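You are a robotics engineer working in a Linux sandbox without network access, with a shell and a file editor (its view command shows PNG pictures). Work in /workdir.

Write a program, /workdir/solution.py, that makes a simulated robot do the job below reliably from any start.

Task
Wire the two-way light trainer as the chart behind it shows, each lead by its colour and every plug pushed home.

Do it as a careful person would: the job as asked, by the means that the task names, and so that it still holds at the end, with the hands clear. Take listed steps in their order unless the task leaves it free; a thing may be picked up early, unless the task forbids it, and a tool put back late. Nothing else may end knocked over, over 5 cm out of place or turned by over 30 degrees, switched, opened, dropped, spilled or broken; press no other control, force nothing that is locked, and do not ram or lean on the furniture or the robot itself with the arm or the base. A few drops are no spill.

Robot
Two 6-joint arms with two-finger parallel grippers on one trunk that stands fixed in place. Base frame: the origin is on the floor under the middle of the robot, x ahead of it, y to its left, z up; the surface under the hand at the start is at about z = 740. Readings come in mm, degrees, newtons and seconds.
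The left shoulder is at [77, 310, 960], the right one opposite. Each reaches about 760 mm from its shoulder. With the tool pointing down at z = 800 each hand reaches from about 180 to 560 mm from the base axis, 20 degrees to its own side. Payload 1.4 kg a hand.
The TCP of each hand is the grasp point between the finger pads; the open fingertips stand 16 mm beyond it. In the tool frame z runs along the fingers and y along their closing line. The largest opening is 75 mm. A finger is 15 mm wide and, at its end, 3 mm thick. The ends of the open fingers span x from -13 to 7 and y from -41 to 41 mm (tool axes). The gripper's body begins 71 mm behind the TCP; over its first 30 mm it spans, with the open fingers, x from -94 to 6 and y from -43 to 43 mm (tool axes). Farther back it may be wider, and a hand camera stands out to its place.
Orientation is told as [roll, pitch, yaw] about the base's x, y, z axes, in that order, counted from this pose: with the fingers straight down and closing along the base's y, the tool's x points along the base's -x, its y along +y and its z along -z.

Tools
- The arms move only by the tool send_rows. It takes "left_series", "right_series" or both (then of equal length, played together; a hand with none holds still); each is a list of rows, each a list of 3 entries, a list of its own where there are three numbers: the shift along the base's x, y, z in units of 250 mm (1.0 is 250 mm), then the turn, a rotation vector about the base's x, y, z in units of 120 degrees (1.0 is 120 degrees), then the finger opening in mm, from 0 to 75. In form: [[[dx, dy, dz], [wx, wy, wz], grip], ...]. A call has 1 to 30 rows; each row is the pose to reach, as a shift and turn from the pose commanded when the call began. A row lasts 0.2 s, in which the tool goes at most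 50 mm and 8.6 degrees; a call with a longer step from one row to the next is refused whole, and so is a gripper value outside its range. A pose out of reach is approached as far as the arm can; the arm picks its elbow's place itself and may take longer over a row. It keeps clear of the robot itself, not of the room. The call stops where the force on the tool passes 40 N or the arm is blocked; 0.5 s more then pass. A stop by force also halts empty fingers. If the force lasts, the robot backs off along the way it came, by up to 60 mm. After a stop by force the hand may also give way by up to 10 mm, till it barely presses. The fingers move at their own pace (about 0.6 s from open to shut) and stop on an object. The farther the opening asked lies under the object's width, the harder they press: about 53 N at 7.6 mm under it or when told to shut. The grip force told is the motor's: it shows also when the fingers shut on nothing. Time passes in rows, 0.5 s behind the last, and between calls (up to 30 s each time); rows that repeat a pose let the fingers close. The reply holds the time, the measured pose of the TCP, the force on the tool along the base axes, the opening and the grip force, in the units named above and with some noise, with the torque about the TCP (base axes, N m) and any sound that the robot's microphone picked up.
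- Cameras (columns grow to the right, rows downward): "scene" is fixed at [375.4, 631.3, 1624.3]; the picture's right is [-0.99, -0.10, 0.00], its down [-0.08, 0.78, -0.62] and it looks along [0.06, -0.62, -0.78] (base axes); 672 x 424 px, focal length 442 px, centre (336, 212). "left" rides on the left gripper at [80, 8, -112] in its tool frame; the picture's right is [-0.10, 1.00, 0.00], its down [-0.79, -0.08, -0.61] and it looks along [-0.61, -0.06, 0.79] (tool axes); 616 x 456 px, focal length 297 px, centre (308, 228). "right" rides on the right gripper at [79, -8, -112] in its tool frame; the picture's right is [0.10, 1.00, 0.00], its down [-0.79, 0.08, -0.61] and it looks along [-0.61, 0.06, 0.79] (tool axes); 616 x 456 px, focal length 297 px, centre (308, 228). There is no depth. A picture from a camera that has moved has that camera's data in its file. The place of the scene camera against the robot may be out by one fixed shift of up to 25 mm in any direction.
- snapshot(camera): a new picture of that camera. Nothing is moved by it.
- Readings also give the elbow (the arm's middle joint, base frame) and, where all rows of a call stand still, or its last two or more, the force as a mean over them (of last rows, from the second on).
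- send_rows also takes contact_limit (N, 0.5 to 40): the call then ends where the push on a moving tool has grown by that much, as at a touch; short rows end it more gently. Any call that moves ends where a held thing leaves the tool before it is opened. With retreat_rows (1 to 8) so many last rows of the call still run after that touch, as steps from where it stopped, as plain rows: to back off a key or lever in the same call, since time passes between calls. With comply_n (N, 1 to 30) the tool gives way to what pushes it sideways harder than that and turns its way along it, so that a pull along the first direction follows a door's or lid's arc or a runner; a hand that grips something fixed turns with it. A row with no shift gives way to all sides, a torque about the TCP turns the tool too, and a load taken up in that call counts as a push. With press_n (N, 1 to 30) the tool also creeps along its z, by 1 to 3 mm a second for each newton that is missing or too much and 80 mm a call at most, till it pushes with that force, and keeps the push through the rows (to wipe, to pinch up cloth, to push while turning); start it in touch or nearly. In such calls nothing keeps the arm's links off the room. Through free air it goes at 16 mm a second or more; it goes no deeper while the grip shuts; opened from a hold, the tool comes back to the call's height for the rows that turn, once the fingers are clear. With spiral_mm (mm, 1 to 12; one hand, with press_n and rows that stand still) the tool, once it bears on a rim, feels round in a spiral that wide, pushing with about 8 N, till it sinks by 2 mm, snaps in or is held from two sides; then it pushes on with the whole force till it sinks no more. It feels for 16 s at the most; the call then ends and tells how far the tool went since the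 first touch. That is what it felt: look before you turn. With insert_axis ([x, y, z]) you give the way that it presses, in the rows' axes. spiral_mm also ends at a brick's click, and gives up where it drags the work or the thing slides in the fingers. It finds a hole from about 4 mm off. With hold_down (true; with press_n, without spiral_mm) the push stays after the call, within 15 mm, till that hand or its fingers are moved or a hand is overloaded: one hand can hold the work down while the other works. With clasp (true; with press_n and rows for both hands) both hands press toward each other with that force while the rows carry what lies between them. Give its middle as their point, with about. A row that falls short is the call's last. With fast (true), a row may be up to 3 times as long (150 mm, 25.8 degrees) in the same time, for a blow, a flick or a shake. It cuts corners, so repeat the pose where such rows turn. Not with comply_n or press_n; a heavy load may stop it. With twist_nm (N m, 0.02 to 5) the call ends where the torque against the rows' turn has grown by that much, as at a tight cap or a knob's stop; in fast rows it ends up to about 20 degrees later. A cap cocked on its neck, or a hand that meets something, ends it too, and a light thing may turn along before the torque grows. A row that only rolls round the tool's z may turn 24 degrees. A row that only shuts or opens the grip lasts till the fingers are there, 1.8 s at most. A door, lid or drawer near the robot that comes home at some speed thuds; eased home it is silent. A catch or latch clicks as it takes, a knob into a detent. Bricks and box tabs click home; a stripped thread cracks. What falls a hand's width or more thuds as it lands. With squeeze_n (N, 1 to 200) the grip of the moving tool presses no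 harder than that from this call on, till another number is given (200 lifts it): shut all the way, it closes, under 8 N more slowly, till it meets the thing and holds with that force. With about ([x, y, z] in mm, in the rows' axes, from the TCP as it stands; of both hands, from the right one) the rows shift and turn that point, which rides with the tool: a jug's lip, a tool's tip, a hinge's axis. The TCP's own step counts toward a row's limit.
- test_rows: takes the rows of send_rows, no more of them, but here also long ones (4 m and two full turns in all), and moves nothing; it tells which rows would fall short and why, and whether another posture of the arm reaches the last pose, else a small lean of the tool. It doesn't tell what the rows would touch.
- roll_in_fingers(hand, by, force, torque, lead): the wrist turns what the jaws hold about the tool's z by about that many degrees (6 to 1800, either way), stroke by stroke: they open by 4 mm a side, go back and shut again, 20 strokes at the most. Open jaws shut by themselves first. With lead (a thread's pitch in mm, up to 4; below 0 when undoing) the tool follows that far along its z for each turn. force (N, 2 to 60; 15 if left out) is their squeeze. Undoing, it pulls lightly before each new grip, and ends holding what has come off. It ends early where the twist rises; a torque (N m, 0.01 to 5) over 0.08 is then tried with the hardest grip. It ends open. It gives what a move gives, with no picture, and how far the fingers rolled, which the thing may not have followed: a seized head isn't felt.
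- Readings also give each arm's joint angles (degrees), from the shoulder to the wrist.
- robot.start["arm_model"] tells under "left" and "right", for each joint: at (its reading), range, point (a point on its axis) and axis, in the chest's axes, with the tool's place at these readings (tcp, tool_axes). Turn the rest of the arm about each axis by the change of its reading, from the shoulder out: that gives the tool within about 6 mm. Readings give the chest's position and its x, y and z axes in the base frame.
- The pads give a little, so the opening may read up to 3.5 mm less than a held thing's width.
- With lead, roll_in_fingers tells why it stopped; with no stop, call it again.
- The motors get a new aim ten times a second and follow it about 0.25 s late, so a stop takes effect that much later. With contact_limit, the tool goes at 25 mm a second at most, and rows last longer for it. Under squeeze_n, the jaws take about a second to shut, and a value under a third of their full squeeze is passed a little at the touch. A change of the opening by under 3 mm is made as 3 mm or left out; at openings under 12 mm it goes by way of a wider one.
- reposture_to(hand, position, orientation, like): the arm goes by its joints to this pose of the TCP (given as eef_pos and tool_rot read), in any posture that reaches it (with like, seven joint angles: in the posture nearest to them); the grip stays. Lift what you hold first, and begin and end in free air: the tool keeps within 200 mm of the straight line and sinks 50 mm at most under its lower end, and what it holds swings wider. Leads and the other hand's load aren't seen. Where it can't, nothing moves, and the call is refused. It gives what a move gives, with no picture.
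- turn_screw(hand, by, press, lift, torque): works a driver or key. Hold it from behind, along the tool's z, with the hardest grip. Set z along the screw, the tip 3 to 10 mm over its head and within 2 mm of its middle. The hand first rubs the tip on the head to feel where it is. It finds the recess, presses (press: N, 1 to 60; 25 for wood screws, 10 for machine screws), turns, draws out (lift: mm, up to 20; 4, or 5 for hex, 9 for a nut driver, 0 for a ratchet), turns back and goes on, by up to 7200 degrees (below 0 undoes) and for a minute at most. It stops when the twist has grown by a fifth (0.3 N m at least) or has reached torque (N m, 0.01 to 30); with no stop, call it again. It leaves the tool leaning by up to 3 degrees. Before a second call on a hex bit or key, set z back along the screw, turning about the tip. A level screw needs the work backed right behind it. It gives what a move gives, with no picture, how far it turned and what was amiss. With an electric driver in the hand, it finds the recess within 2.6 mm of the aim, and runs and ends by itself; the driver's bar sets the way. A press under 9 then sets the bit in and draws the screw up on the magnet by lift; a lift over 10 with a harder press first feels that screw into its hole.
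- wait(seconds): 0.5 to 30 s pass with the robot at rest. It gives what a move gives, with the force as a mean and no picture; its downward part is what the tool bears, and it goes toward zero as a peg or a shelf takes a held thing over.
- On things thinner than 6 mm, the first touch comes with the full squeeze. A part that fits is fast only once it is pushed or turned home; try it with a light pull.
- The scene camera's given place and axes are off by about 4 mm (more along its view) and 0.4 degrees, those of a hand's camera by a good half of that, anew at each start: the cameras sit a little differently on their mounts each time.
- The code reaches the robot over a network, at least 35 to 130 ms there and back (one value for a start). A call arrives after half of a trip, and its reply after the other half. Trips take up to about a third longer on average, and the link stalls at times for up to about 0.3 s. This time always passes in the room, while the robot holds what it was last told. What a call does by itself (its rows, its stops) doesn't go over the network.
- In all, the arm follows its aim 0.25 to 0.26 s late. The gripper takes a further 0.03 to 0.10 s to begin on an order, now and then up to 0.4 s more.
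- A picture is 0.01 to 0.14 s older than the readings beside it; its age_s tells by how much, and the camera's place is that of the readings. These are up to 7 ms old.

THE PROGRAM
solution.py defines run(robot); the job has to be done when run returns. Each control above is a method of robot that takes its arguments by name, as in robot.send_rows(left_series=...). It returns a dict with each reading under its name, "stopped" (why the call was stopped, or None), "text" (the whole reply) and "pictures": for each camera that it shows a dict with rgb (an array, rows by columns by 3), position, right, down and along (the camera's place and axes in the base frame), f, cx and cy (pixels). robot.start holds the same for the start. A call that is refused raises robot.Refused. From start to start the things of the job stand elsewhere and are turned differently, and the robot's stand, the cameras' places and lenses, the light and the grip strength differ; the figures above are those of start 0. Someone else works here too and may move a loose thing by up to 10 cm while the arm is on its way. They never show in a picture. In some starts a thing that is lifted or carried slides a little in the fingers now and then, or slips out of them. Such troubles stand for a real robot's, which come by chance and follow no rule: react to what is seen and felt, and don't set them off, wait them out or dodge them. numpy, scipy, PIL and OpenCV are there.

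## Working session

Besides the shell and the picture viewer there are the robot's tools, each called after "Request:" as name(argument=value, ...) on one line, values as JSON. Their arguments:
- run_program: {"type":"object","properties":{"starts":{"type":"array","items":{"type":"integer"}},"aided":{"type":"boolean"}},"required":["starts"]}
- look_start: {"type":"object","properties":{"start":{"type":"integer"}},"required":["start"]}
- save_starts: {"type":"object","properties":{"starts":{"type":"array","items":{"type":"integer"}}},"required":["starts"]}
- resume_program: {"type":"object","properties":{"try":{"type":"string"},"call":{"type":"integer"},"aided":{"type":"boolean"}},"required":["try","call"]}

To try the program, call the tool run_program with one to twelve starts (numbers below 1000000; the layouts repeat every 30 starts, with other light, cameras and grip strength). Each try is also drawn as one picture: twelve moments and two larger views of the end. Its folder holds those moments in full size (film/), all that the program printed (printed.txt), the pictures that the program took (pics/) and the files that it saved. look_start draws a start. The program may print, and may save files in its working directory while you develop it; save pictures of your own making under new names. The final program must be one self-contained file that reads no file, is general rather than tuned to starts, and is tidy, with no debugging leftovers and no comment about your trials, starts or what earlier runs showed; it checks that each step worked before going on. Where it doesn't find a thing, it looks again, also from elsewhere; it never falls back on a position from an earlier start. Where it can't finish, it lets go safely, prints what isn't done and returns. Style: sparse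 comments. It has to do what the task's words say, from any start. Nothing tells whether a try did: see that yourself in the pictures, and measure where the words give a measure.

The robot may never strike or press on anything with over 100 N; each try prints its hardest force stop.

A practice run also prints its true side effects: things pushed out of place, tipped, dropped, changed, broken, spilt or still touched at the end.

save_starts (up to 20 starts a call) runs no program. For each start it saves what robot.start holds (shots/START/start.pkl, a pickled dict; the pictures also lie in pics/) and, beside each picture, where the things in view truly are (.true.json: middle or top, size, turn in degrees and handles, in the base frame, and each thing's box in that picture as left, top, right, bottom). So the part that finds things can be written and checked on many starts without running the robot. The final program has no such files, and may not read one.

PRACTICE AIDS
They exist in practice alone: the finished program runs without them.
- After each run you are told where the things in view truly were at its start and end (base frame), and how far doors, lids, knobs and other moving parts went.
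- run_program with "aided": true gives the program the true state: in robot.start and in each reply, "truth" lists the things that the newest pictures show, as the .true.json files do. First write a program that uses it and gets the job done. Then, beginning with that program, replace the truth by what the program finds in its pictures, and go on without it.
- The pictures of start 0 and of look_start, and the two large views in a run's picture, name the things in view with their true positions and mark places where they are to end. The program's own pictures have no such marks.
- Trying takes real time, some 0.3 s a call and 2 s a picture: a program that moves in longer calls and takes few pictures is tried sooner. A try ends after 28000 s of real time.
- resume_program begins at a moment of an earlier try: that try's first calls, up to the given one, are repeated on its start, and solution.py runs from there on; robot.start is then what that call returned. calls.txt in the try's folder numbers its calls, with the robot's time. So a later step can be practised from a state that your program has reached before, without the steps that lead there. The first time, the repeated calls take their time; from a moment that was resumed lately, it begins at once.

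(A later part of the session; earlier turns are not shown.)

```bash
cd /workdir; ls; ls dev; cat dev/p1_geom.py; cat dev/p2_arm.py
```

```text
dev
pics
runs
shots
solution.py
start0
an1.py
an10.py
an2.py
an3.pkl
an3.py
an4.py
an5.py
an6.py
an7.py
an8.py
an9.py
base0.py
face0.py
geo1.pkl
geo1.py
geo2.pkl
geo2.py
kin.py
m0.png
m1.png
m2.png
m3.png
mont.py
p1_geom.py
p2_arm.py
p3_face.py
p4_plug.py
t.png
t_plug.py
tile.py
truth.py
"""Wire the two-way light trainer: find each plug, pick it up and push it into its socket."""
import itertools
import pickle, time, traceback  #DBG

import cv2
import numpy as np
from scipy.optimize import least_squares, minimize

TABLE = 740.0
SIDES = ('left', 'right')

# Trainer frame: origin in the middle of the socket row, x into the panel, y left, z up.
SOCKET_HEIGHT = 40.0
GROUP = 126.0
SOCKET_Y = [-((i // 3 - 1.5) * GROUP + (i % 3 - 1) * 36.0) for i in range(12)]
SOCKET_LABELS = 'PE N L COM 1 2 1 2 COM L N PE'.split()
CHART = {'green': (0, 11), 'blue': (1, 10), 'brown': (2, 3),
         'black': (4, 6), 'grey': (5, 7), 'orange': (8, 9)}
YELLOW_LABEL = np.array([52.0, 189.0, 34.0])

# Plug frame: origin in the middle of the body, x along the pin.
BODY, HALF, PIN, TAIL = 15.0, 6.0, 31.0, 29.0

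DOWN = np.diag([-1.0, 1.0, -1.0])
LOG = []  #DBG
def dbg(*a):  #DBG
    with open('dbg.txt', 'a') as f:  #DBG
        print(*[np.round(x, 1).tolist() if isinstance(x, (np.ndarray, float, np.floating)) else x for x in a], file=f)  #DBG


def rot(degrees):
    return cv2.Rodrigues(np.radians(np.asarray(degrees, float)))[0]


def rotvec(R):
    return np.degrees(cv2.Rodrigues(R)[0].ravel())


def rot_z(degrees):
    return rot([0, 0, degrees])


def wrap(degrees):
    return (degrees + 180.0) % 360.0 - 180.0


def heading(v):
    return np.degrees(np.arctan2(v[1], v[0]))


def norm(v):
    return float(np.linalg.norm(v))


def ramp(x, zero, one):
    return np.clip((x - zero) / (one - zero), 0, 1)


def blur(image, sigma):
    return cv2.GaussianBlur(image, (0, 0), sigma)


def corners(xs, ys, zs):
    return np.array(list(itertools.product(xs, ys, zs)), float)


def hand_rotation(yaw, tilt=0.0, roll=0.0):
    """Fingers down, leaning forward by tilt and rolled about the forward direction."""
    return rot_z(yaw) @ rot([roll, 0, 0]) @ rot([0, -tilt, 0]) @ DOWN


class Pose:
    def __init__(self, p, R):
        self.p, self.R = np.array(p, float), R

    def __matmul__(self, other):
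        return Pose(self.R @ other.p + self.p, self.R @ other.R)

    def __call__(self, points):
        return np.asarray(points) @ self.R.T + self.p

    def inv(self):
        return Pose(-self.R.T @ self.p, self.R.T)

    def moved(self, shift):
        return Pose(self.p + shift, self.R)

    @property
    def yaw(self):
        return heading(self.R[:, 0])


class Camera:
    """A pinhole camera; its pose is given in the frame of the points it projects."""

    def __init__(self, pose, f, centre):
        self.pose, self.f, self.centre = pose, f, np.array(centre, float)

    def at(self, pose):
        return Camera(pose, self.f, self.centre)

    def seen_from(self, frame):
        return self.at(frame.inv() @ self.pose)

    def project(self, points):
        q = (points - self.pose.p) @ self.pose.R
        return q[..., :2] / np.maximum(q[..., 2:], 5.0) * self.f + self.centre

    def ray(self, pixels):
        d = (np.asarray(pixels, float) - self.centre) / self.f
        return np.concatenate([d, np.ones_like(d[..., :1])], -1) @ self.pose.R.T

    def on_level(self, pixels, z):
        d = self.ray(pixels)
        return self.pose.p + d * (z - self.pose.p[2]) / np.minimum(d[..., 2:], -1e-3)

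    def sample(self, images, points):
        uv = self.project(points).astype(np.float32)
        return [cv2.remap(im, uv[..., 0], uv[..., 1], cv2.INTER_LINEAR) for im in images]

    def silhouette(self, solids, shape, grow=0):
        mask = np.zeros(shape[:2], np.uint8)
        for solid in solids:
            if ((solid - self.pose.p) @ self.pose.R[:, 2]).max() > 5:
                hull = cv2.convexHull(self.project(solid).round().astype(np.int32))
                cv2.fillConvexPoly(mask, hull, 1)
        return cv2.dilate(mask, np.ones((2 * grow + 1,) * 2, np.uint8)).astype(np.float32)


def stated_camera(picture):
    axes = np.array([picture['right'], picture['down'], picture['along']], float).T
    u, _, vt = np.linalg.svd(axes)
    return Camera(Pose(picture['position'], u @ vt), picture['f'],
                  (picture['cx'] - 0.5, picture['cy'] - 0.5))


FINGER = np.array([[8, 0, 16], [8, 3, 16], [-4, 0, 16], [-4, 3, 16], [8, 7, -8], [-20, 0, -8],
                   [-20, 7, -8], [8, 27, -52], [8, 26, -66], [8, 0, -66], [-52, 0, -52],
                   [-52, 27, -52], [-94, 27, -66], [-94, 0, -66]], float)
FINGER_APEX = np.array([8.5, 1.2, 12.5])
JOINTS = [0, 1, 3, 4, 5, 6]
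STICTION = np.array([0.45, 0.9, 0.9, 0.65, 0.55, 0.55])


def gripper_solids(opening):
    solids = [part * [1, s, 1] + [0, s * opening / 2, 0]
              for s in (1, -1) for part in (FINGER[:7], FINGER[4:])]
    return solids + [corners((8, -94), (-46, 46), (-64, -100))]


class Arm:
    """Kinematics of one arm, with the errors between its readings and its true pose."""

    def __init__(self, start, side):
        model, chest = start['arm_model'][side], np.array(start['chest position'], float)
        self.side, self.sign = side, 1 if side == 'left' else -1
        self.q0 = np.array(model['at'], float)[JOINTS]
        self.limits = np.array(model['range'], float)[JOINTS]
        self.points = np.array(model['point'], float)[JOINTS] + chest
        axes = np.array(model['axis'], float)[JOINTS]
        self.axes = axes / np.linalg.norm(axes, axis=1)[:, None]
        self.tool0 = Pose(np.array(model['tcp']) + chest, rot(rotvec(np.array(model['tool_axes']).T)))
        self.base = self.points[0]
        self.q = self.q0.copy()
        self.read(start)
        self.cmd = self.q.copy()
        self.grip = 75.0
        self.lens = stated_camera(start['pictures'][side])
        self.stated_mount = self.fk(self.q).inv() @ self.lens.pose
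        self.mount_shift = np.zeros(3)
        # Six joint offsets, sag of shoulder and elbow with reach, turn of the camera on its mount.
        self.errors = np.zeros(11)

    def read(self, reply):
        roll, pitch, yaw = reply[self.side + '_tool_rot']
        R = rot_z(yaw) @ rot([0, pitch, 0]) @ rot([roll, 0, 0]) @ DOWN
        self.q = self.joints_of(Pose(reply[self.side + '_eef_pos'], R),
                                np.array(reply[self.side + '_joint angles'], float)[JOINTS])
        self.opening = reply[self.side + '_opening']
        self.force = np.array(reply[self.side + '_ft_force'], float)

    def joints_of(self, pose, near):
        q = self.ik(pose, near)
        return near if q is None else q

    def fk(self, q, jacobian=False):
        R, t, axes, points = np.eye(3), np.zeros(3), [], []
        for axis, point, angle in zip(self.axes, self.points, q - self.q0):
            axes.append(R @ axis)
            points.append(R @ point + t)
            R = R @ rot(axis * angle)
            t = points[-1] - R @ point
        tool = Pose(t, R) @ self.tool0
        if not jacobian:
            return tool
        return tool, np.vstack([np.radians(np.cross(axes, tool.p - np.array(points))).T, np.array(axes).T])

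    def ik(self, pose, q):
        q = np.array(q, float)
        for _ in range(25):
            tool, J = self.fk(q, True)
            error = np.r_[pose.p - tool.p, rotvec(pose.R @ tool.R.T)]
            if np.abs(error).max() < 0.005:
                return q
            step = np.linalg.solve(J.T @ J + 1e-4 * np.eye(6), J.T @ error)
            q += step * min(1.0, 25.0 / np.abs(step).max())
        return None

    def joint_error(self, q, errors=None):
        e = self.errors if errors is None else errors
        return e[:6] + np.array([0, e[6], e[7], 0, 0, 0]) * (q[1] - 30.0) / 30.0

    def tool(self, q=None, errors=None):
        q = self.q if q is None else q
        return self.fk(q + self.joint_error(q, errors))

    def mount(self, errors=None):
        e = self.errors if errors is None else errors
        # Turned about the fingertips, whose place in the picture is known.
        turn, pivot = rot(e[8:]), FINGER_APEX * [1, 0, 1]
        return Pose(pivot - turn @ pivot, turn) @ self.stated_mount.moved(self.mount_shift)

    def solve(self, pose, near=None, margin=2.0):
        """Joint readings that put the true tool at pose, or None."""
        if near is None:
            azimuth = heading(pose.p - self.base)
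            twist = wrap(heading(np.cross(pose.R[:, 1], [0, 0, 1])) - azimuth)
            near = np.array([azimuth * self.axes[0, 2], 35, 90, 55, 90, twist * self.axes[5, 2]])
        q = self.ik(pose, near)
        if q is None:
            return None
        q = q - self.joint_error(q)
        inside = np.all(q > self.limits[:, 0] + margin) and np.all(q < self.limits[:, 1] - margin)
        return q if inside else None


class View:
    """One picture of a hand camera."""

    def __init__(self, arm, picture):
        self.arm, self.rgb, self.opening = arm, np.asarray(picture['rgb']), arm.opening
        self.q = arm.joints_of(stated_camera(picture).pose @ arm.stated_mount.inv(), arm.q)
        self.in_hand = arm.lens.at(arm.mount())
        self.free = 1 - self.in_hand.silhouette(gripper_solids(self.opening), self.rgb.shape, 4)
        self.measured = None

    @property
    def camera(self):
        return self.arm.lens.at(self.measured or self.arm.tool(self.q) @ self.arm.mount())


def fingertip_shift(arm, views):
    """How far the camera sits from its stated place, by the tips of the open fingers."""
    bright = np.max([v.rgb.max(-1) for v in views], 0).astype(np.float32)
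    tips = np.array([FINGER_APEX * [1, s, 1] + [0, s * views[0].opening / 2, 0] for s in (-1, 1)])
    found = []
    for u, v in arm.lens.at(arm.stated_mount).project(tips):
        patch = cv2.resize(cv2.getRectSubPix(bright, (41, 51), (u, v + 5)), None, fx=4, fy=4,
                           interpolation=cv2.INTER_CUBIC)
        dark = patch < (np.percentile(patch, 4) + np.percentile(patch[:120], 60)) / 2
        _, labels, stats, _ = cv2.connectedComponentsWithStats(dark.astype(np.uint8))
        rows, cols = np.nonzero(labels == 1 + stats[1:, 4].argmax())
        band = cols[(rows > rows.min() + 8) & (rows < rows.min() + 24)]
        if not 3 < len(band) / 60 < 11:
            return None
        found.append([u - 20.4 + band.mean() / 4, v - 20.4 + rows.min() / 4])
    fit = least_squares(lambda d: (arm.lens.at(arm.stated_mount.moved(d)).project(tips) - found).ravel(),
                        np.zeros(3))
    return fit.x if np.abs(fit.fun).max() < 1.0 and norm(fit.x) < 12 else None
```

```bash
cd /workdir; cat dev/p3_face.py; cat dev/p4_plug.py
```

```text
def arc(x, z, a, b, start, end):
    t = np.radians(np.linspace(start, end, 12))
    return list(zip(x + a * np.cos(t), z + b * np.sin(t)))


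GLYPHS = {
    'N': [[(-3.8, 15.8), (-3.8, 26.2), (3.8, 15.8), (3.8, 26.2)]],
    'L': [[(-2.8, 26.2), (-2.8, 16), (4, 16)]],
    '1': [[(-2.8, 24.3), (0.4, 26.2), (0.4, 16)], [(-2.9, 16), (3.4, 16)]],
    '2': [arc(0, 23.5, 2.9, 2.8, 170, -35) + [(-3.1, 16.8), (-3.1, 16), (3.3, 16)]],
    'PE': [[(-8.2, 16), (-8.2, 25.5)] + arc(-4.4, 22.9, 2.7, 2.6, 90, -90) + [(-8.2, 20.3)],
           [(8.2, 25.5), (2.1, 25.5), (2.1, 16.2), (8.4, 16.2)], [(2.1, 21), (7.8, 21)]],
    'COM': [arc(-9.4, 21, 3.5, 3.7, 40, 320), arc(-0.6, 21, 3.5, 3.7, 0, 360),
            [(5.7, 17.2), (5.7, 24.8), (9, 17.2), (12.3, 24.8), (12.3, 17.2)]]}
PANEL_Y, PANEL_Z, CELL = 270, 42, 12


def draw_panel(k=8):
    image = np.full((2 * PANEL_Z * k, 2 * PANEL_Y * k), 160, np.uint8)

    def pixel(u, v):
        return int(round((u + PANEL_Y) * k - 0.5)), int(round((PANEL_Z - v) * k - 0.5))

    cv2.rectangle(image, pixel(-PANEL_Y, PANEL_Z), pixel(PANEL_Y, 34), 240, -1)
    for i, text in enumerate((21, 39, 50, 14)):
        u = (i - 1.5) * GROUP
        cv2.rectangle(image, pixel(u - 60, -19), pixel(u + 60, -35), 50, -1)
        cv2.rectangle(image, pixel(u - text, -23), pixel(u + text, -31.2), 100, -1)
    for u in (-GROUP, 0, GROUP):
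        cv2.rectangle(image, pixel(u - 0.5, 34), pixel(u + 0.5, -38), 50, -1)
    for y, label in zip(SOCKET_Y, SOCKET_LABELS):
        for radius, shade in ((8.4, 40), (4.8, 160), (2.7, 45)):
            cv2.circle(image, pixel(-y, 0), round(radius * k), shade, -1)
        for stroke in GLYPHS[label]:
            line = np.array([pixel(u - y, v) for u, v in stroke])
            cv2.polylines(image, [line], False, 35, int(k * (1.5 if label == 'COM' else 1.9)))
    return image.astype(np.float32)


def panel_grid(half_y, half_z, k=1):
    y, z = np.meshgrid(half_y - (np.arange(2 * half_y * k) + 0.5) / k,
                       half_z - (np.arange(2 * half_z * k) + 0.5) / k)
    return np.stack([0 * y, y, z], -1)


def masked_blur(image, mask, sigma):
    return blur(image * mask, sigma) / (blur(mask, sigma) + 1e-3)


def band_pass(image, mask):
    d = masked_blur(image, mask, 2.5) - masked_blur(image, mask, 9)
    return d / np.sqrt(blur(d * d * mask, 12) + 25) * mask


class PanelLevel:
    """The drawn front panel at k pixels per mm, blurred by sigma mm."""

    def __init__(self, k, sigma, least):
        self.k, self.sigma, self.least, self.points = k, sigma, least, panel_grid(PANEL_Y, PANEL_Z, k)
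        small = cv2.resize(draw_panel(), None, fx=k / 8, fy=k / 8, interpolation=cv2.INTER_AREA)
        self.image = blur(small, np.hypot(sigma, 0.45) * k)
        self.gradient = -k * np.stack(np.gradient(self.image)[::-1], -1)
        y, z = self.points[..., 1], self.points[..., 2]
        self.valid = ((np.abs(y) < 252) & (z > -37.5) & (z < 40)).astype(np.float32)

    def cells(self, a):
        n, (h, w) = CELL * self.k, a.shape[:2]
        return a.reshape(h // n, n, w // n, n, -1).transpose(0, 2, 1, 3, 4).reshape(h * w // n ** 2, n * n, -1)


class Panel:
    """Finds a camera's pose in the trainer frame by matching the printed front panel."""

    def __init__(self):
        self.levels = [PanelLevel(1, 2.5, 0.3), PanelLevel(1, 1.2, 0.5), PanelLevel(2, 0.5, 0.6)]
        self.bands = band_pass(self.levels[1].image, self.levels[1].valid)

    def slide(self, grey, free, camera, reach):
        image, mask = camera.sample([grey, free], panel_grid(PANEL_Y + reach[0], PANEL_Z + reach[1]))
        match = cv2.matchTemplate(band_pass(image, (mask > 0.99).astype(np.float32)), self.bands, cv2.TM_CCORR)
        _, best, _, (col, row) = cv2.minMaxLoc(match)
        return best, camera.at(camera.pose.moved([0, col - reach[0], row - reach[1]]))

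    def refine(self, grey, free, camera, schedule):
        """Returns the camera, the matched cells, their share of those in view, and the covariance."""
        prior, total = np.diag([20.0 ** -2] * 3 + [np.radians(3) ** -2] * 3), np.zeros(6)
        for level in (self.levels[i] for i in schedule):
            image, mask = camera.sample([grey, free], level.points)
            mask = (mask > 0.99).astype(np.float32)
            w = level.cells((blur(mask, level.sigma * level.k) > 0.9) * level.valid)
            count = w.sum(1, keepdims=True) + 1e-6
            seen, drawn, gradient = [
                (a - (a * w).sum(1, keepdims=True) / count) * w for a in
                map(level.cells, (masked_blur(image, mask, level.sigma * level.k), level.image, level.gradient))]
            dd, ss = (drawn ** 2).sum((1, 2)) + 1e-6, (seen ** 2).sum((1, 2)) + 1e-6
            match, gain = (seen * drawn).sum((1, 2)) / np.sqrt(dd * ss), np.sqrt(ss / dd)
            usable = (count.ravel() > 0.4 * w.shape[1]) & (dd > 100 * count.ravel())
            if usable.sum() < 10:
                return camera, 0, 0.0, None
            relative = gain / np.median(gain[usable])
            weight = 6 * (usable & (match > level.least) & (relative > 0.35) & (relative < 2.5)) / (dd * (1.06 - match))
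            gradient = gradient - drawn * (gradient * drawn).sum(1, keepdims=True) / dd[:, None, None]
            H = gradient.transpose(0, 2, 1) @ gradient * weight[:, None, None]
            b = (gradient * (drawn - seen / gain[:, None, None])).sum(1) * weight[:, None]
            ray = level.cells(level.points).mean(1) - camera.pose.p
            motion = np.concatenate([np.tile(np.eye(3), (len(ray), 1, 1)),
                                     np.cross(np.eye(3), ray[:, None]).transpose(0, 2, 1)], 2)
            J = motion[:, 1:] - ray[:, 1:, None] / ray[:, :1, None] * motion[:, :1]
            information = (J.transpose(0, 2, 1) @ H @ J).sum(0) + prior
            step = np.linalg.solve(information, np.einsum('cia,ci->a', J, b) - prior @ total)
            total += step
            camera = camera.at(Pose(camera.pose.p - step[:3], rot(-np.degrees(step[3:])) @ camera.pose.R))
        matched = int((match[usable] > 0.75).sum())
        return camera, matched, matched / usable.sum(), np.linalg.inv(information)

    def locate(self, view, guesses, reach, hidden=()):
        grey = view.rgb[..., :2].min(-1).astype(np.float32)
        free = view.free * (1 - guesses[0].silhouette(hidden, grey.shape, 2))
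        starts = sorted((self.slide(grey, free, g, reach) for g in guesses), key=lambda s: -s[0])[:5]
        rough = [self.refine(grey, free, camera, (0, 0, 0, 1, 1)) for _, camera in starts]
        return self.refine(grey, free, max(rough, key=lambda r: r[1])[0], (1, 2, 2, 2))


class Calibration:
    """Fits the trainer's place and the arms' errors to all sightings of the panel."""
    SPREAD = np.array([1.0, 0.7, 0.7, 2.5, 2.5, 2.5, 0.3, 0.3, 0.3, 0.3, 0.3])
    AHEAD = np.array([0.0, 0.0, 180.0])

    def __init__(self, arms):
        self.arms, self.sightings = arms, []
        self.place = np.array([0.0, 0.0, TABLE + SOCKET_HEIGHT, 0.0])

    @property
    def trainer(self):
        return Pose(self.place[:3], rot_z(self.place[3]))

    def add(self, view, camera, covariance):
        G = np.diag([1.0] * 3 + [np.degrees(1)] * 3)
        G[:3, 3:] = np.cross(np.eye(3), camera.pose.R @ self.AHEAD).T
        spread = 9 * G @ covariance @ G.T + np.diag([0.8 ** 2] * 3 + [0.25 ** 2] * 3)
        self.sightings.append((view.arm, view.q, camera.pose, np.linalg.cholesky(np.linalg.inv(spread)).T))
        self.fit()

    def misfit(self, sighting, place, errors):
        arm, q, seen, whiten = sighting
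        camera = Pose(place[:3], rot_z(place[3])).inv() @ arm.tool(q, errors) @ arm.mount(errors)
        return whiten @ np.r_[seen(self.AHEAD) - camera(self.AHEAD), rotvec(seen.R @ camera.R.T)]

    def fit(self):
        x = np.concatenate([self.place] + [arm.errors for arm in self.arms])
        spread = np.r_[1e3, 1e3, 1.5, 1e2, self.SPREAD, self.SPREAD]
        mean = np.r_[self.place[:2], TABLE + SOCKET_HEIGHT, self.place[3], np.zeros(22)]
        rows = []
        for sighting in self.sightings[:12] + self.sightings[12:][-28:]:
            index = np.r_[:4, np.arange(11) + 4 + 11 * self.arms.index(sighting[0])]
            r = self.misfit(sighting, x[:4], x[index[4:]])
            J = np.zeros((6, len(x)))
            for i, y in zip(index, x[index] + 0.05 * np.eye(15)):
                J[:, i] = (self.misfit(sighting, y[:4], y[4:]) - r) / 0.05
            rows.append((r, J))
        step = np.zeros(len(x))
        for i in range(5):
            A, b = np.diag(spread ** -2.0), (mean - x) / spread ** 2
            for r, J in rows:
                weight = 1 / (1 + norm(r + J @ step) ** 2 / 16) if i else 1.0
                A, b = A + weight * J.T @ J, b - weight * J.T @ r
            step = np.linalg.solve(A, b)
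        x = x + step
        self.place = x[:4]
        for i, arm in enumerate(self.arms):
            arm.errors = x[4 + 11 * i:15 + 11 * i]


def ring(x, radius):
    t = np.radians(np.arange(0, 360, 45))
    return np.stack([0 * t + x, radius * np.cos(t), radius * np.sin(t)], -1)


PLUG_BODY = np.vstack([corners((-BODY, BODY), (-HALF, HALF), (1 - HALF, HALF - 1)),
                       corners((-BODY, BODY), (1 - HALF, HALF - 1), (-HALF, HALF))])
PLUG_TAIL = np.vstack([ring(-BODY, 4.3), ring(-TAIL, 2.7)])
PLUG_PIN = np.vstack([ring(BODY, 2.0), ring(PIN, 2.0)])
TRAINER_SOLIDS = [corners((-2, 102), (-271, 271), (-40, 36)), corners((12, 92), (-225, 105), (34, 50)),
                  corners((25, 80), (-215, -163), (34, 72))]


def colour_features(rgb, free=1.0):
    """Log ratios red/green and blue/green and log brightness, with the wood as reference."""
    image = rgb.astype(np.float32)
    r, g, b = np.moveaxis(image + 1, -1, 0)
    wood = (r > 1.08 * g) & (r < 1.5 * g) & (b < 0.75 * g) & (b > 0.42 * g) & (g > 70) & (free > 0)
    if wood.sum() > 500:
        image = image * (np.float32([205, 165, 100]) / np.median(image[wood], 0))
    r, g, b = np.moveaxis(np.log(blur(image, 0.6) + 10), -1, 0)
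    return r - g, b - g, (r + g + b) / 3


def colour_map(features, colour):
    red, blue, light = features
    tests = {
        'blue': lambda: [ramp(blue - red, -0.1, 0.45), ramp(blue, -0.1, 0.1)],
        'green': lambda: [ramp(red, -0.05, -0.4), ramp(blue, -0.1, -0.35)],
        'orange': lambda: [ramp(red, 0.33, 0.52), ramp(blue + 0.5 * light, 1.85, 1.65) + ramp(light, 4.45, 4.65)],
        'brown': lambda: [ramp(red + 0.25 * blue, 0.14, 0.26), ramp(light, 4.85, 4.5), ramp(blue, -0.95, -0.75)],
        'grey': lambda: [ramp(blue - red, -0.55, -0.3), ramp(blue - red, 0.3, 0.1), ramp(red, -0.2, -0.08),
                         ramp(light, 4.1, 4.4)],
        'black': lambda: [ramp(light, 4.7, 4.3), ramp(red, 0.36, 0.24), ramp(red, -0.25, -0.1), ramp(blue, 0.3, 0.1)],
        'wood': lambda: [ramp(red, 0.08, 0.14), ramp(red, 0.45, 0.36), ramp(blue, -0.28, -0.38), ramp(light, 4.2, 4.5)],
        'yellow': lambda: [ramp(blue, -0.85, -1.05), ramp(red, 0.42, 0.34), ramp(red, 0.0, 0.08), ramp(light, 4.3, 4.5)],
    }
    return np.min(tests[colour](), 0).astype(np.float32)


def yellow_labels(rgb, camera):
    """Trainer poses suggested by its yellow supply label."""
    mask = colour_map(colour_features(rgb), 'yellow') > 0.5
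    mask = cv2.morphologyEx(mask.astype(np.uint8), cv2.MORPH_CLOSE, np.ones((3, 3), np.uint8))
    found = []
    for contour in cv2.findContours(mask, cv2.RETR_EXTERNAL, cv2.CHAIN_APPROX_NONE)[0]:
        if len(contour) > 30:
            outline = camera.on_level(contour[:, 0], TABLE + SOCKET_HEIGHT + YELLOW_LABEL[2])[:, :2].astype(np.float32)
            centre, size, angle = cv2.minAreaRect(outline)
            if 50 < min(size) and max(size) < 110 and cv2.contourArea(outline) > 0.7 * size[0] * size[1]:
                yaw = (angle + 45) % 90 - 45
                place = np.r_[centre, TABLE + SOCKET_HEIGHT] - rot_z(yaw) @ (YELLOW_LABEL * [1, 1, 0])
                found.append((abs(min(size) - 72) + abs(max(size) - 80), Pose(place, rot_z(yaw))))
    return found


def lying(x, y, yaw):
    return Pose([x, y, TABLE + HALF], rot_z(yaw))


class Patch:
    """An enlarged cut-out of some maps, on which solids can be drawn to a fraction of a pixel."""

    def __init__(self, camera, maps, centre, radius):
        depth = max((centre - camera.pose.p) @ camera.pose.R[:, 2], 40.0)
        zoom = 2.5 * depth / camera.f
        size = int(2.5 * 2 * radius)
        self.camera = Camera(camera.pose, camera.f * zoom,
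                             (camera.centre - camera.project(centre)) * zoom + size / 2)
        warp = np.c_[np.eye(2) * zoom, self.camera.centre - camera.centre * zoom]
        self.maps = [cv2.warpAffine(m, warp, (size, size)) for m in maps]

    def draw(self, solids, pose):
        mask = np.zeros(self.maps[0].shape, np.uint8)
        for solid in solids:
            hull = cv2.convexHull((self.camera.project(pose(solid)) * 16).astype(np.int32))
            cv2.fillConvexPoly(mask, hull, 255, cv2.LINE_AA, 4)
        return mask.astype(np.float32) / 255


def climb(score, start, steps, evaluations=90):
    simplex = np.vstack([start, start + np.diag(steps)])
    return minimize(lambda x: -score(x), start, method='Nelder-Mead',
                    options={'initial_simplex': simplex, 'maxfev': evaluations, 'xatol': 0.1, 'fatol': 1e9}).x


class TableScan:
    """Looks for plugs that lie on the table in one picture."""

    def __init__(self, rgb, camera, free, trainer):
        self.camera, self.trainer = camera, trainer
        self.free = free * (1 - camera.silhouette([trainer(s) for s in TRAINER_SOLIDS], rgb.shape, 1))
        self.features = colour_features(rgb, self.free)
        self.wood = colour_map(self.features, 'wood')
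        self.other = {c: colour_map(self.features, c) for c in CHART}

    def candidates(self, colour, centre, radius):
        """Peaks of a bar-shaped filter, turned in steps, over the table seen from above."""
        axis = np.arange(-radius, radius + 1, 2.0)
        y, x = np.meshgrid(centre[1] + axis, centre[0] + axis)
        points = np.stack([x, y, 0 * x + TABLE + HALF], -1)
        own, wood, free = self.camera.sample([self.other[colour] * self.free, self.wood * self.free, self.free], points)
        own *= np.linalg.norm(points - self.camera.pose.p, axis=-1) < 3.0 * (self.camera.pose.p[2] - TABLE)
        dy, dx = np.meshgrid(np.arange(-24, 25, 2.0), np.arange(-24, 25, 2.0))
        responses = []
        for angle in np.radians(np.arange(0, 180, 15)):
            along = np.abs(dx * np.cos(angle) + dy * np.sin(angle))
            across = np.abs(dy * np.cos(angle) - dx * np.sin(angle))
            core, flank = 1.0 * (along < 15) * (across < 5), 1.0 * (along < 15) * (across > 11) * (across < 17)
            responses.append(cv2.filter2D(own, -1, core / core.sum() - 0.7 * flank / flank.sum()))
        best = np.max(responses, 0) * (blur(wood, 10) > 0.15 * blur(free, 10))
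        peaks = np.argwhere((best > 0.42) & (best == cv2.dilate(best, np.ones((5, 5), np.uint8))))
        peaks = sorted(map(tuple, peaks), key=lambda rc: -best[rc])[:6]
        return [np.array([x[rc], y[rc], 15.0 * np.argmax([r[rc] for r in responses])]) for rc in peaks]

    def fit(self, colour, start):
        """Fits the plug's outline; returns its score and pose."""
        others = np.max([m for c, m in self.other.items() if c != colour], 0) * (1 - self.other[colour])
        patch = Patch(self.camera, [self.other[colour], others, self.free, self.wood], lying(*start).p, 62)
        own, others, free, wood = patch.maps
        gain = (2 * own - 1 + 0.7 * others) * free
        x = climb(lambda x: (gain * patch.draw([PLUG_BODY, PLUG_TAIL], lying(*x))).sum(), start, [2, 2, 8])
        pose = lying(*x)
        body = patch.draw([PLUG_BODY], pose)
        margin = cv2.dilate(body, np.ones((19, 19), np.uint8)) - cv2.dilate(body, np.ones((7, 7), np.uint8))

        def share(image, mask, unseen):
            return ((image * mask * free).sum() + 20 * unseen) / ((mask * free).sum() + 20)

        def outside(solid):
            return patch.draw([solid], pose) * (1 - body)

        cord = max(share(own, outside(np.vstack([ring(-TAIL, 1), ring(-TAIL - 16, 1) + [0, s, -1]])), 0.4)
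                   for s in range(-8, 9, 2))
        score = (share(own + 0.5 * others, body, 0) - share(own, margin, 0)
                 + 0.4 * (share(own, outside(PLUG_TAIL), 0.4) + cord - 2)
                 - 0.3 * share(own, outside(PLUG_PIN * [1, 1.8, 1.8]), 0.4)
                 - 0.3 * share(own, outside(np.vstack([ring(PIN + 3, 1.5), ring(PIN + 12, 1.5)])), 0.2)
                 - ramp(share(wood, margin, 0), 0.25, 0.0) * 0.5
                 - ramp((body * free).sum() / (body.sum() + 1), 0.85, 0.3))
        return score, pose

    def plugs(self, colour, centre, radius):
        fits = [self.fit(colour, start + [0, 0, flip])
                for start in self.candidates(colour, centre, radius) for flip in (0, 180)]
        found = []
        for score, pose in sorted(fits, key=lambda f: -f[0]):
            if score > 0.3 and all(norm(pose.p - other.p) > 11 for _, other in found):
                found.append((score, pose))
        return found
```

```bash
cd /workdir; cat solution.py; cat dev/base0.py; cat dev/truth.py; cat dev/tile.py; ls runs; cat dev/t_plug.py
```

```text
import numpy as np, cv2, pickle, time, os
from scipy.spatial.transform import Rotation as Rot
R0=np.diag([-1.,1.,-1.])
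def rpy(r,p,y): return Rot.from_euler('xyz',[r,p,y],degrees=True).as_matrix()@R0
def torpy(R): return Rot.from_matrix(R@R0).as_euler('xyz',degrees=True)
LOG=[]
class B:
    def __init__(s,robot):
        s.r=robot; s.last=robot.start; s.grip={'left':75,'right':75}; s.n=0
    def pose(s,h): return np.array(s.last[h+'_eef_pos'],float), rpy(*s.last[h+'_tool_rot'])
    def note(s,tag,rep,**k):
        s.last=rep; LOG.append((tag,rep,k))
    def rel(s,h,d,w=(0,0,0),grip=None,step=40,astep=7,hold=0,tag='',**kw):
        d=np.array(d,float); w=np.array(w,float)
        if grip is not None: s.grip[h]=grip
        n=max(1,int(np.ceil(max(np.linalg.norm(d)/step,np.linalg.norm(w)/astep))))
        rows=[[list(d*i/n/250),list(w*i/n/120),s.grip[h]] for i in range(1,n+1)]
        rows+=[rows[-1]]*hold
        t=time.time()
        rep=s.r.send_rows(**{h+'_series':rows},**kw); s.note('move',rep,h=h,d=d,w=w,kw=kw)
        print(tag,h,'d',d.round(1),'w',w.round(1),'->',rep[h+'_eef_pos'],rep[h+'_tool_rot'],'F',rep[h+'_ft_force'],'o',rep[h+'_opening'],rep['stopped'],'t',rep['clock'],list(rep.get('pictures',{})),'%.1f'%(time.time()-t))
        return rep
    def to(s,h,p,R,it=1,**kw):
        for i in range(it):
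            p0,Rr=s.pose(h)
            rep=s.rel(h,np.array(p)-p0,Rot.from_matrix(R@Rr.T).as_rotvec(degrees=True),**kw)
        return rep
    def snap(s,c,tag=''):
        t=time.time()
        rep=s.r.snapshot(camera=c); LOG.append(('snap',rep,dict(c=c,tag=tag)))
        print('snap',c,tag,'%.1f'%(time.time()-t)); return rep
def save(): pickle.dump(LOG,open('log.pkl','wb'))
def run(robot):
    b=B(robot)
    rng=np.random.default_rng(1)
    b.to('left',[270,400,1000],rpy(0,0,0)); b.to('right',[270,-400,1000],rpy(0,0,0))
    for h,sg in (('right',-1),('left',1)):
        b.to(h,[330,sg*150,920],rpy(0,0,0),grip=12)
        for i in range(22):
            y=sg*rng.uniform(-80,260)-60; 
            p=[rng.uniform(300,400),y,rng.uniform(830,900)]
            R=rpy(rng.uniform(-15,15),rng.uniform(-30,0),rng.uniform(-25,25)+(y+60)*-0.1)
            if i>=16:
                p=[rng.uniform(330,400),sg*rng.uniform(200,330)-60,rng.uniform(860,900)]
                R=rpy(rng.uniform(-10,10),rng.uniform(-20,0),-sg*rng.uniform(50,90))
            b.to(h,p,R,hold=2)
            b.snap(h)
        b.to(h,[400,sg*100-60,830],rpy(0,-20,0),it=2)
        for i in range(3):
            rep=robot.wait(seconds=0.5); b.note('wait',rep); print('wait',rep[h+'_eef_pos'],rep[h+'_tool_rot'],rep[h+'_joint angles'])
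        if h=='right':
          for ax in range(3):
            for sgn in (1,-1):
                for i in range(6):
                    d=np.zeros(3); d[ax]=sgn*1.0
                    b.rel(h,d)
                b.snap(h)
          for i in range(4): b.rel(h,[0,0,0])
        b.to(h,[270,sg*400,1000],rpy(0,0,0))
    save()
import numpy as np, cv2, pickle, time, os
from scipy.spatial.transform import Rotation as Rot
R0=np.diag([-1.,1.,-1.])
def rpy(r,p,y): return Rot.from_euler('xyz',[r,p,y],degrees=True).as_matrix()@R0
def torpy(R): return Rot.from_matrix(R@R0).as_euler('xyz',degrees=True)
LOG=[]
class B:
    def __init__(s,robot):
        s.r=robot; s.last=robot.start; s.grip={'left':75,'right':75}; s.n=0
    def pose(s,h): return np.array(s.last[h+'_eef_pos'],float), rpy(*s.last[h+'_tool_rot'])
    def note(s,tag,rep,**k):
        s.last=rep; LOG.append((tag,rep,k))
    def rel(s,h,d,w=(0,0,0),grip=None,step=40,astep=7,hold=0,tag='',**kw):
        d=np.array(d,float); w=np.array(w,float)
        if grip is not None: s.grip[h]=grip
        n=max(1,int(np.ceil(max(np.linalg.norm(d)/step,np.linalg.norm(w)/astep))))
        rows=[[list(d*i/n/250),list(w*i/n/120),s.grip[h]] for i in range(1,n+1)]
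        rows+=[rows[-1]]*hold
        t=time.time()
        rep=s.r.send_rows(**{h+'_series':rows},**kw); s.note('move',rep,h=h,d=d,w=w,kw=kw)
        print(tag,h,'d',d.round(1),'w',w.round(1),'->',rep[h+'_eef_pos'],rep[h+'_tool_rot'],'F',rep[h+'_ft_force'],'o',rep[h+'_opening'],rep['stopped'],'t',rep['clock'],list(rep.get('pictures',{})),'%.1f'%(time.time()-t))
        return rep
    def to(s,h,p,R,it=1,**kw):
        for i in range(it):
            p0,Rr=s.pose(h)
            rep=s.rel(h,np.array(p)-p0,Rot.from_matrix(R@Rr.T).as_rotvec(degrees=True),**kw)
        return rep
    def snap(s,c,tag=''):
        t=time.time()
        rep=s.r.snapshot(camera=c); LOG.append(('snap',rep,dict(c=c,tag=tag)))
        print('snap',c,tag,'%.1f'%(time.time()-t)); return rep
def save(): pickle.dump(LOG,open('log.pkl','wb'))
import json,glob,numpy as np
def things(s):
    out={}
    for c in ('scene','left','right'):
        for t in json.load(open(f'/workdir/shots/{s}/pics/000_{c}.true.json'))['things']:
            out[(t['name'],tuple(t['centre']))]=t
    return list(out.values())
if __name__=='__main__':
    names=set()
    for s in range(32):
        T=things(s); names|={t['name'] for t in T}
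        print(s,' | '.join(f"{t['name'][:3]} {t['centre'][0]:.0f},{t['centre'][1]:.0f},{t['centre'][2]:.0f} y{t['yaw']:.0f} t{t['tilt']}" for t in sorted(T,key=lambda t:t['name']) if 'plug' in t['name']))
    print(names)
import cv2,numpy as np,sys
def tile(files,out,cols=3,scale=1.0,crop=None):
    ims=[]
    for f in files:
        im=cv2.imread(f) if isinstance(f,str) else f
        if crop: im=im[crop[1]:crop[3],crop[0]:crop[2]]
        if scale!=1: im=cv2.resize(im,None,fx=scale,fy=scale,interpolation=cv2.INTER_CUBIC if scale>1 else cv2.INTER_AREA)
        else: im=im.copy()
        if isinstance(f,str): cv2.putText(im,f.split('/')[-1][:-4],(5,18),0,0.6,(255,0,255),2)
        ims.append(im)
    h=max(i.shape[0] for i in ims); w=max(i.shape[1] for i in ims)
    ims=[cv2.copyMakeBorder(i,0,h-i.shape[0],0,w-i.shape[1],0) for i in ims]
    while len(ims)%cols: ims.append(ims[0]*0)
    cv2.imwrite(out,np.vstack([np.hstack(ims[i:i+cols]) for i in range(0,len(ims),cols)]))
if __name__=='__main__':
    tile(sys.argv[4:],sys.argv[1],int(sys.argv[2]),float(sys.argv[3]))
002_start1
004_start0
005_start0
005_start1
005_start2
import json,sys
src=''.join(open(f'/workdir/dev/{p}.py').read() for p in ('p1_geom','p2_arm','p3_face','p4_plug')); exec(src)
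from truth import things
np.set_printoptions(precision=1,suppress=True,linewidth=170)
for s in range(30):
    st=pickle.load(open(f'/workdir/shots/{s}/start.pkl','rb')); o=[]
    for c in ('scene','left','right'):
        p=st['pictures'][c]; o+=[f"{c[0]} {e:.0f} {T.p[:2]} {T.yaw:.0f}" for e,T in yellow_labels(p['rgb'],stated_camera(p))]
    print(s,' | '.join(o))
```

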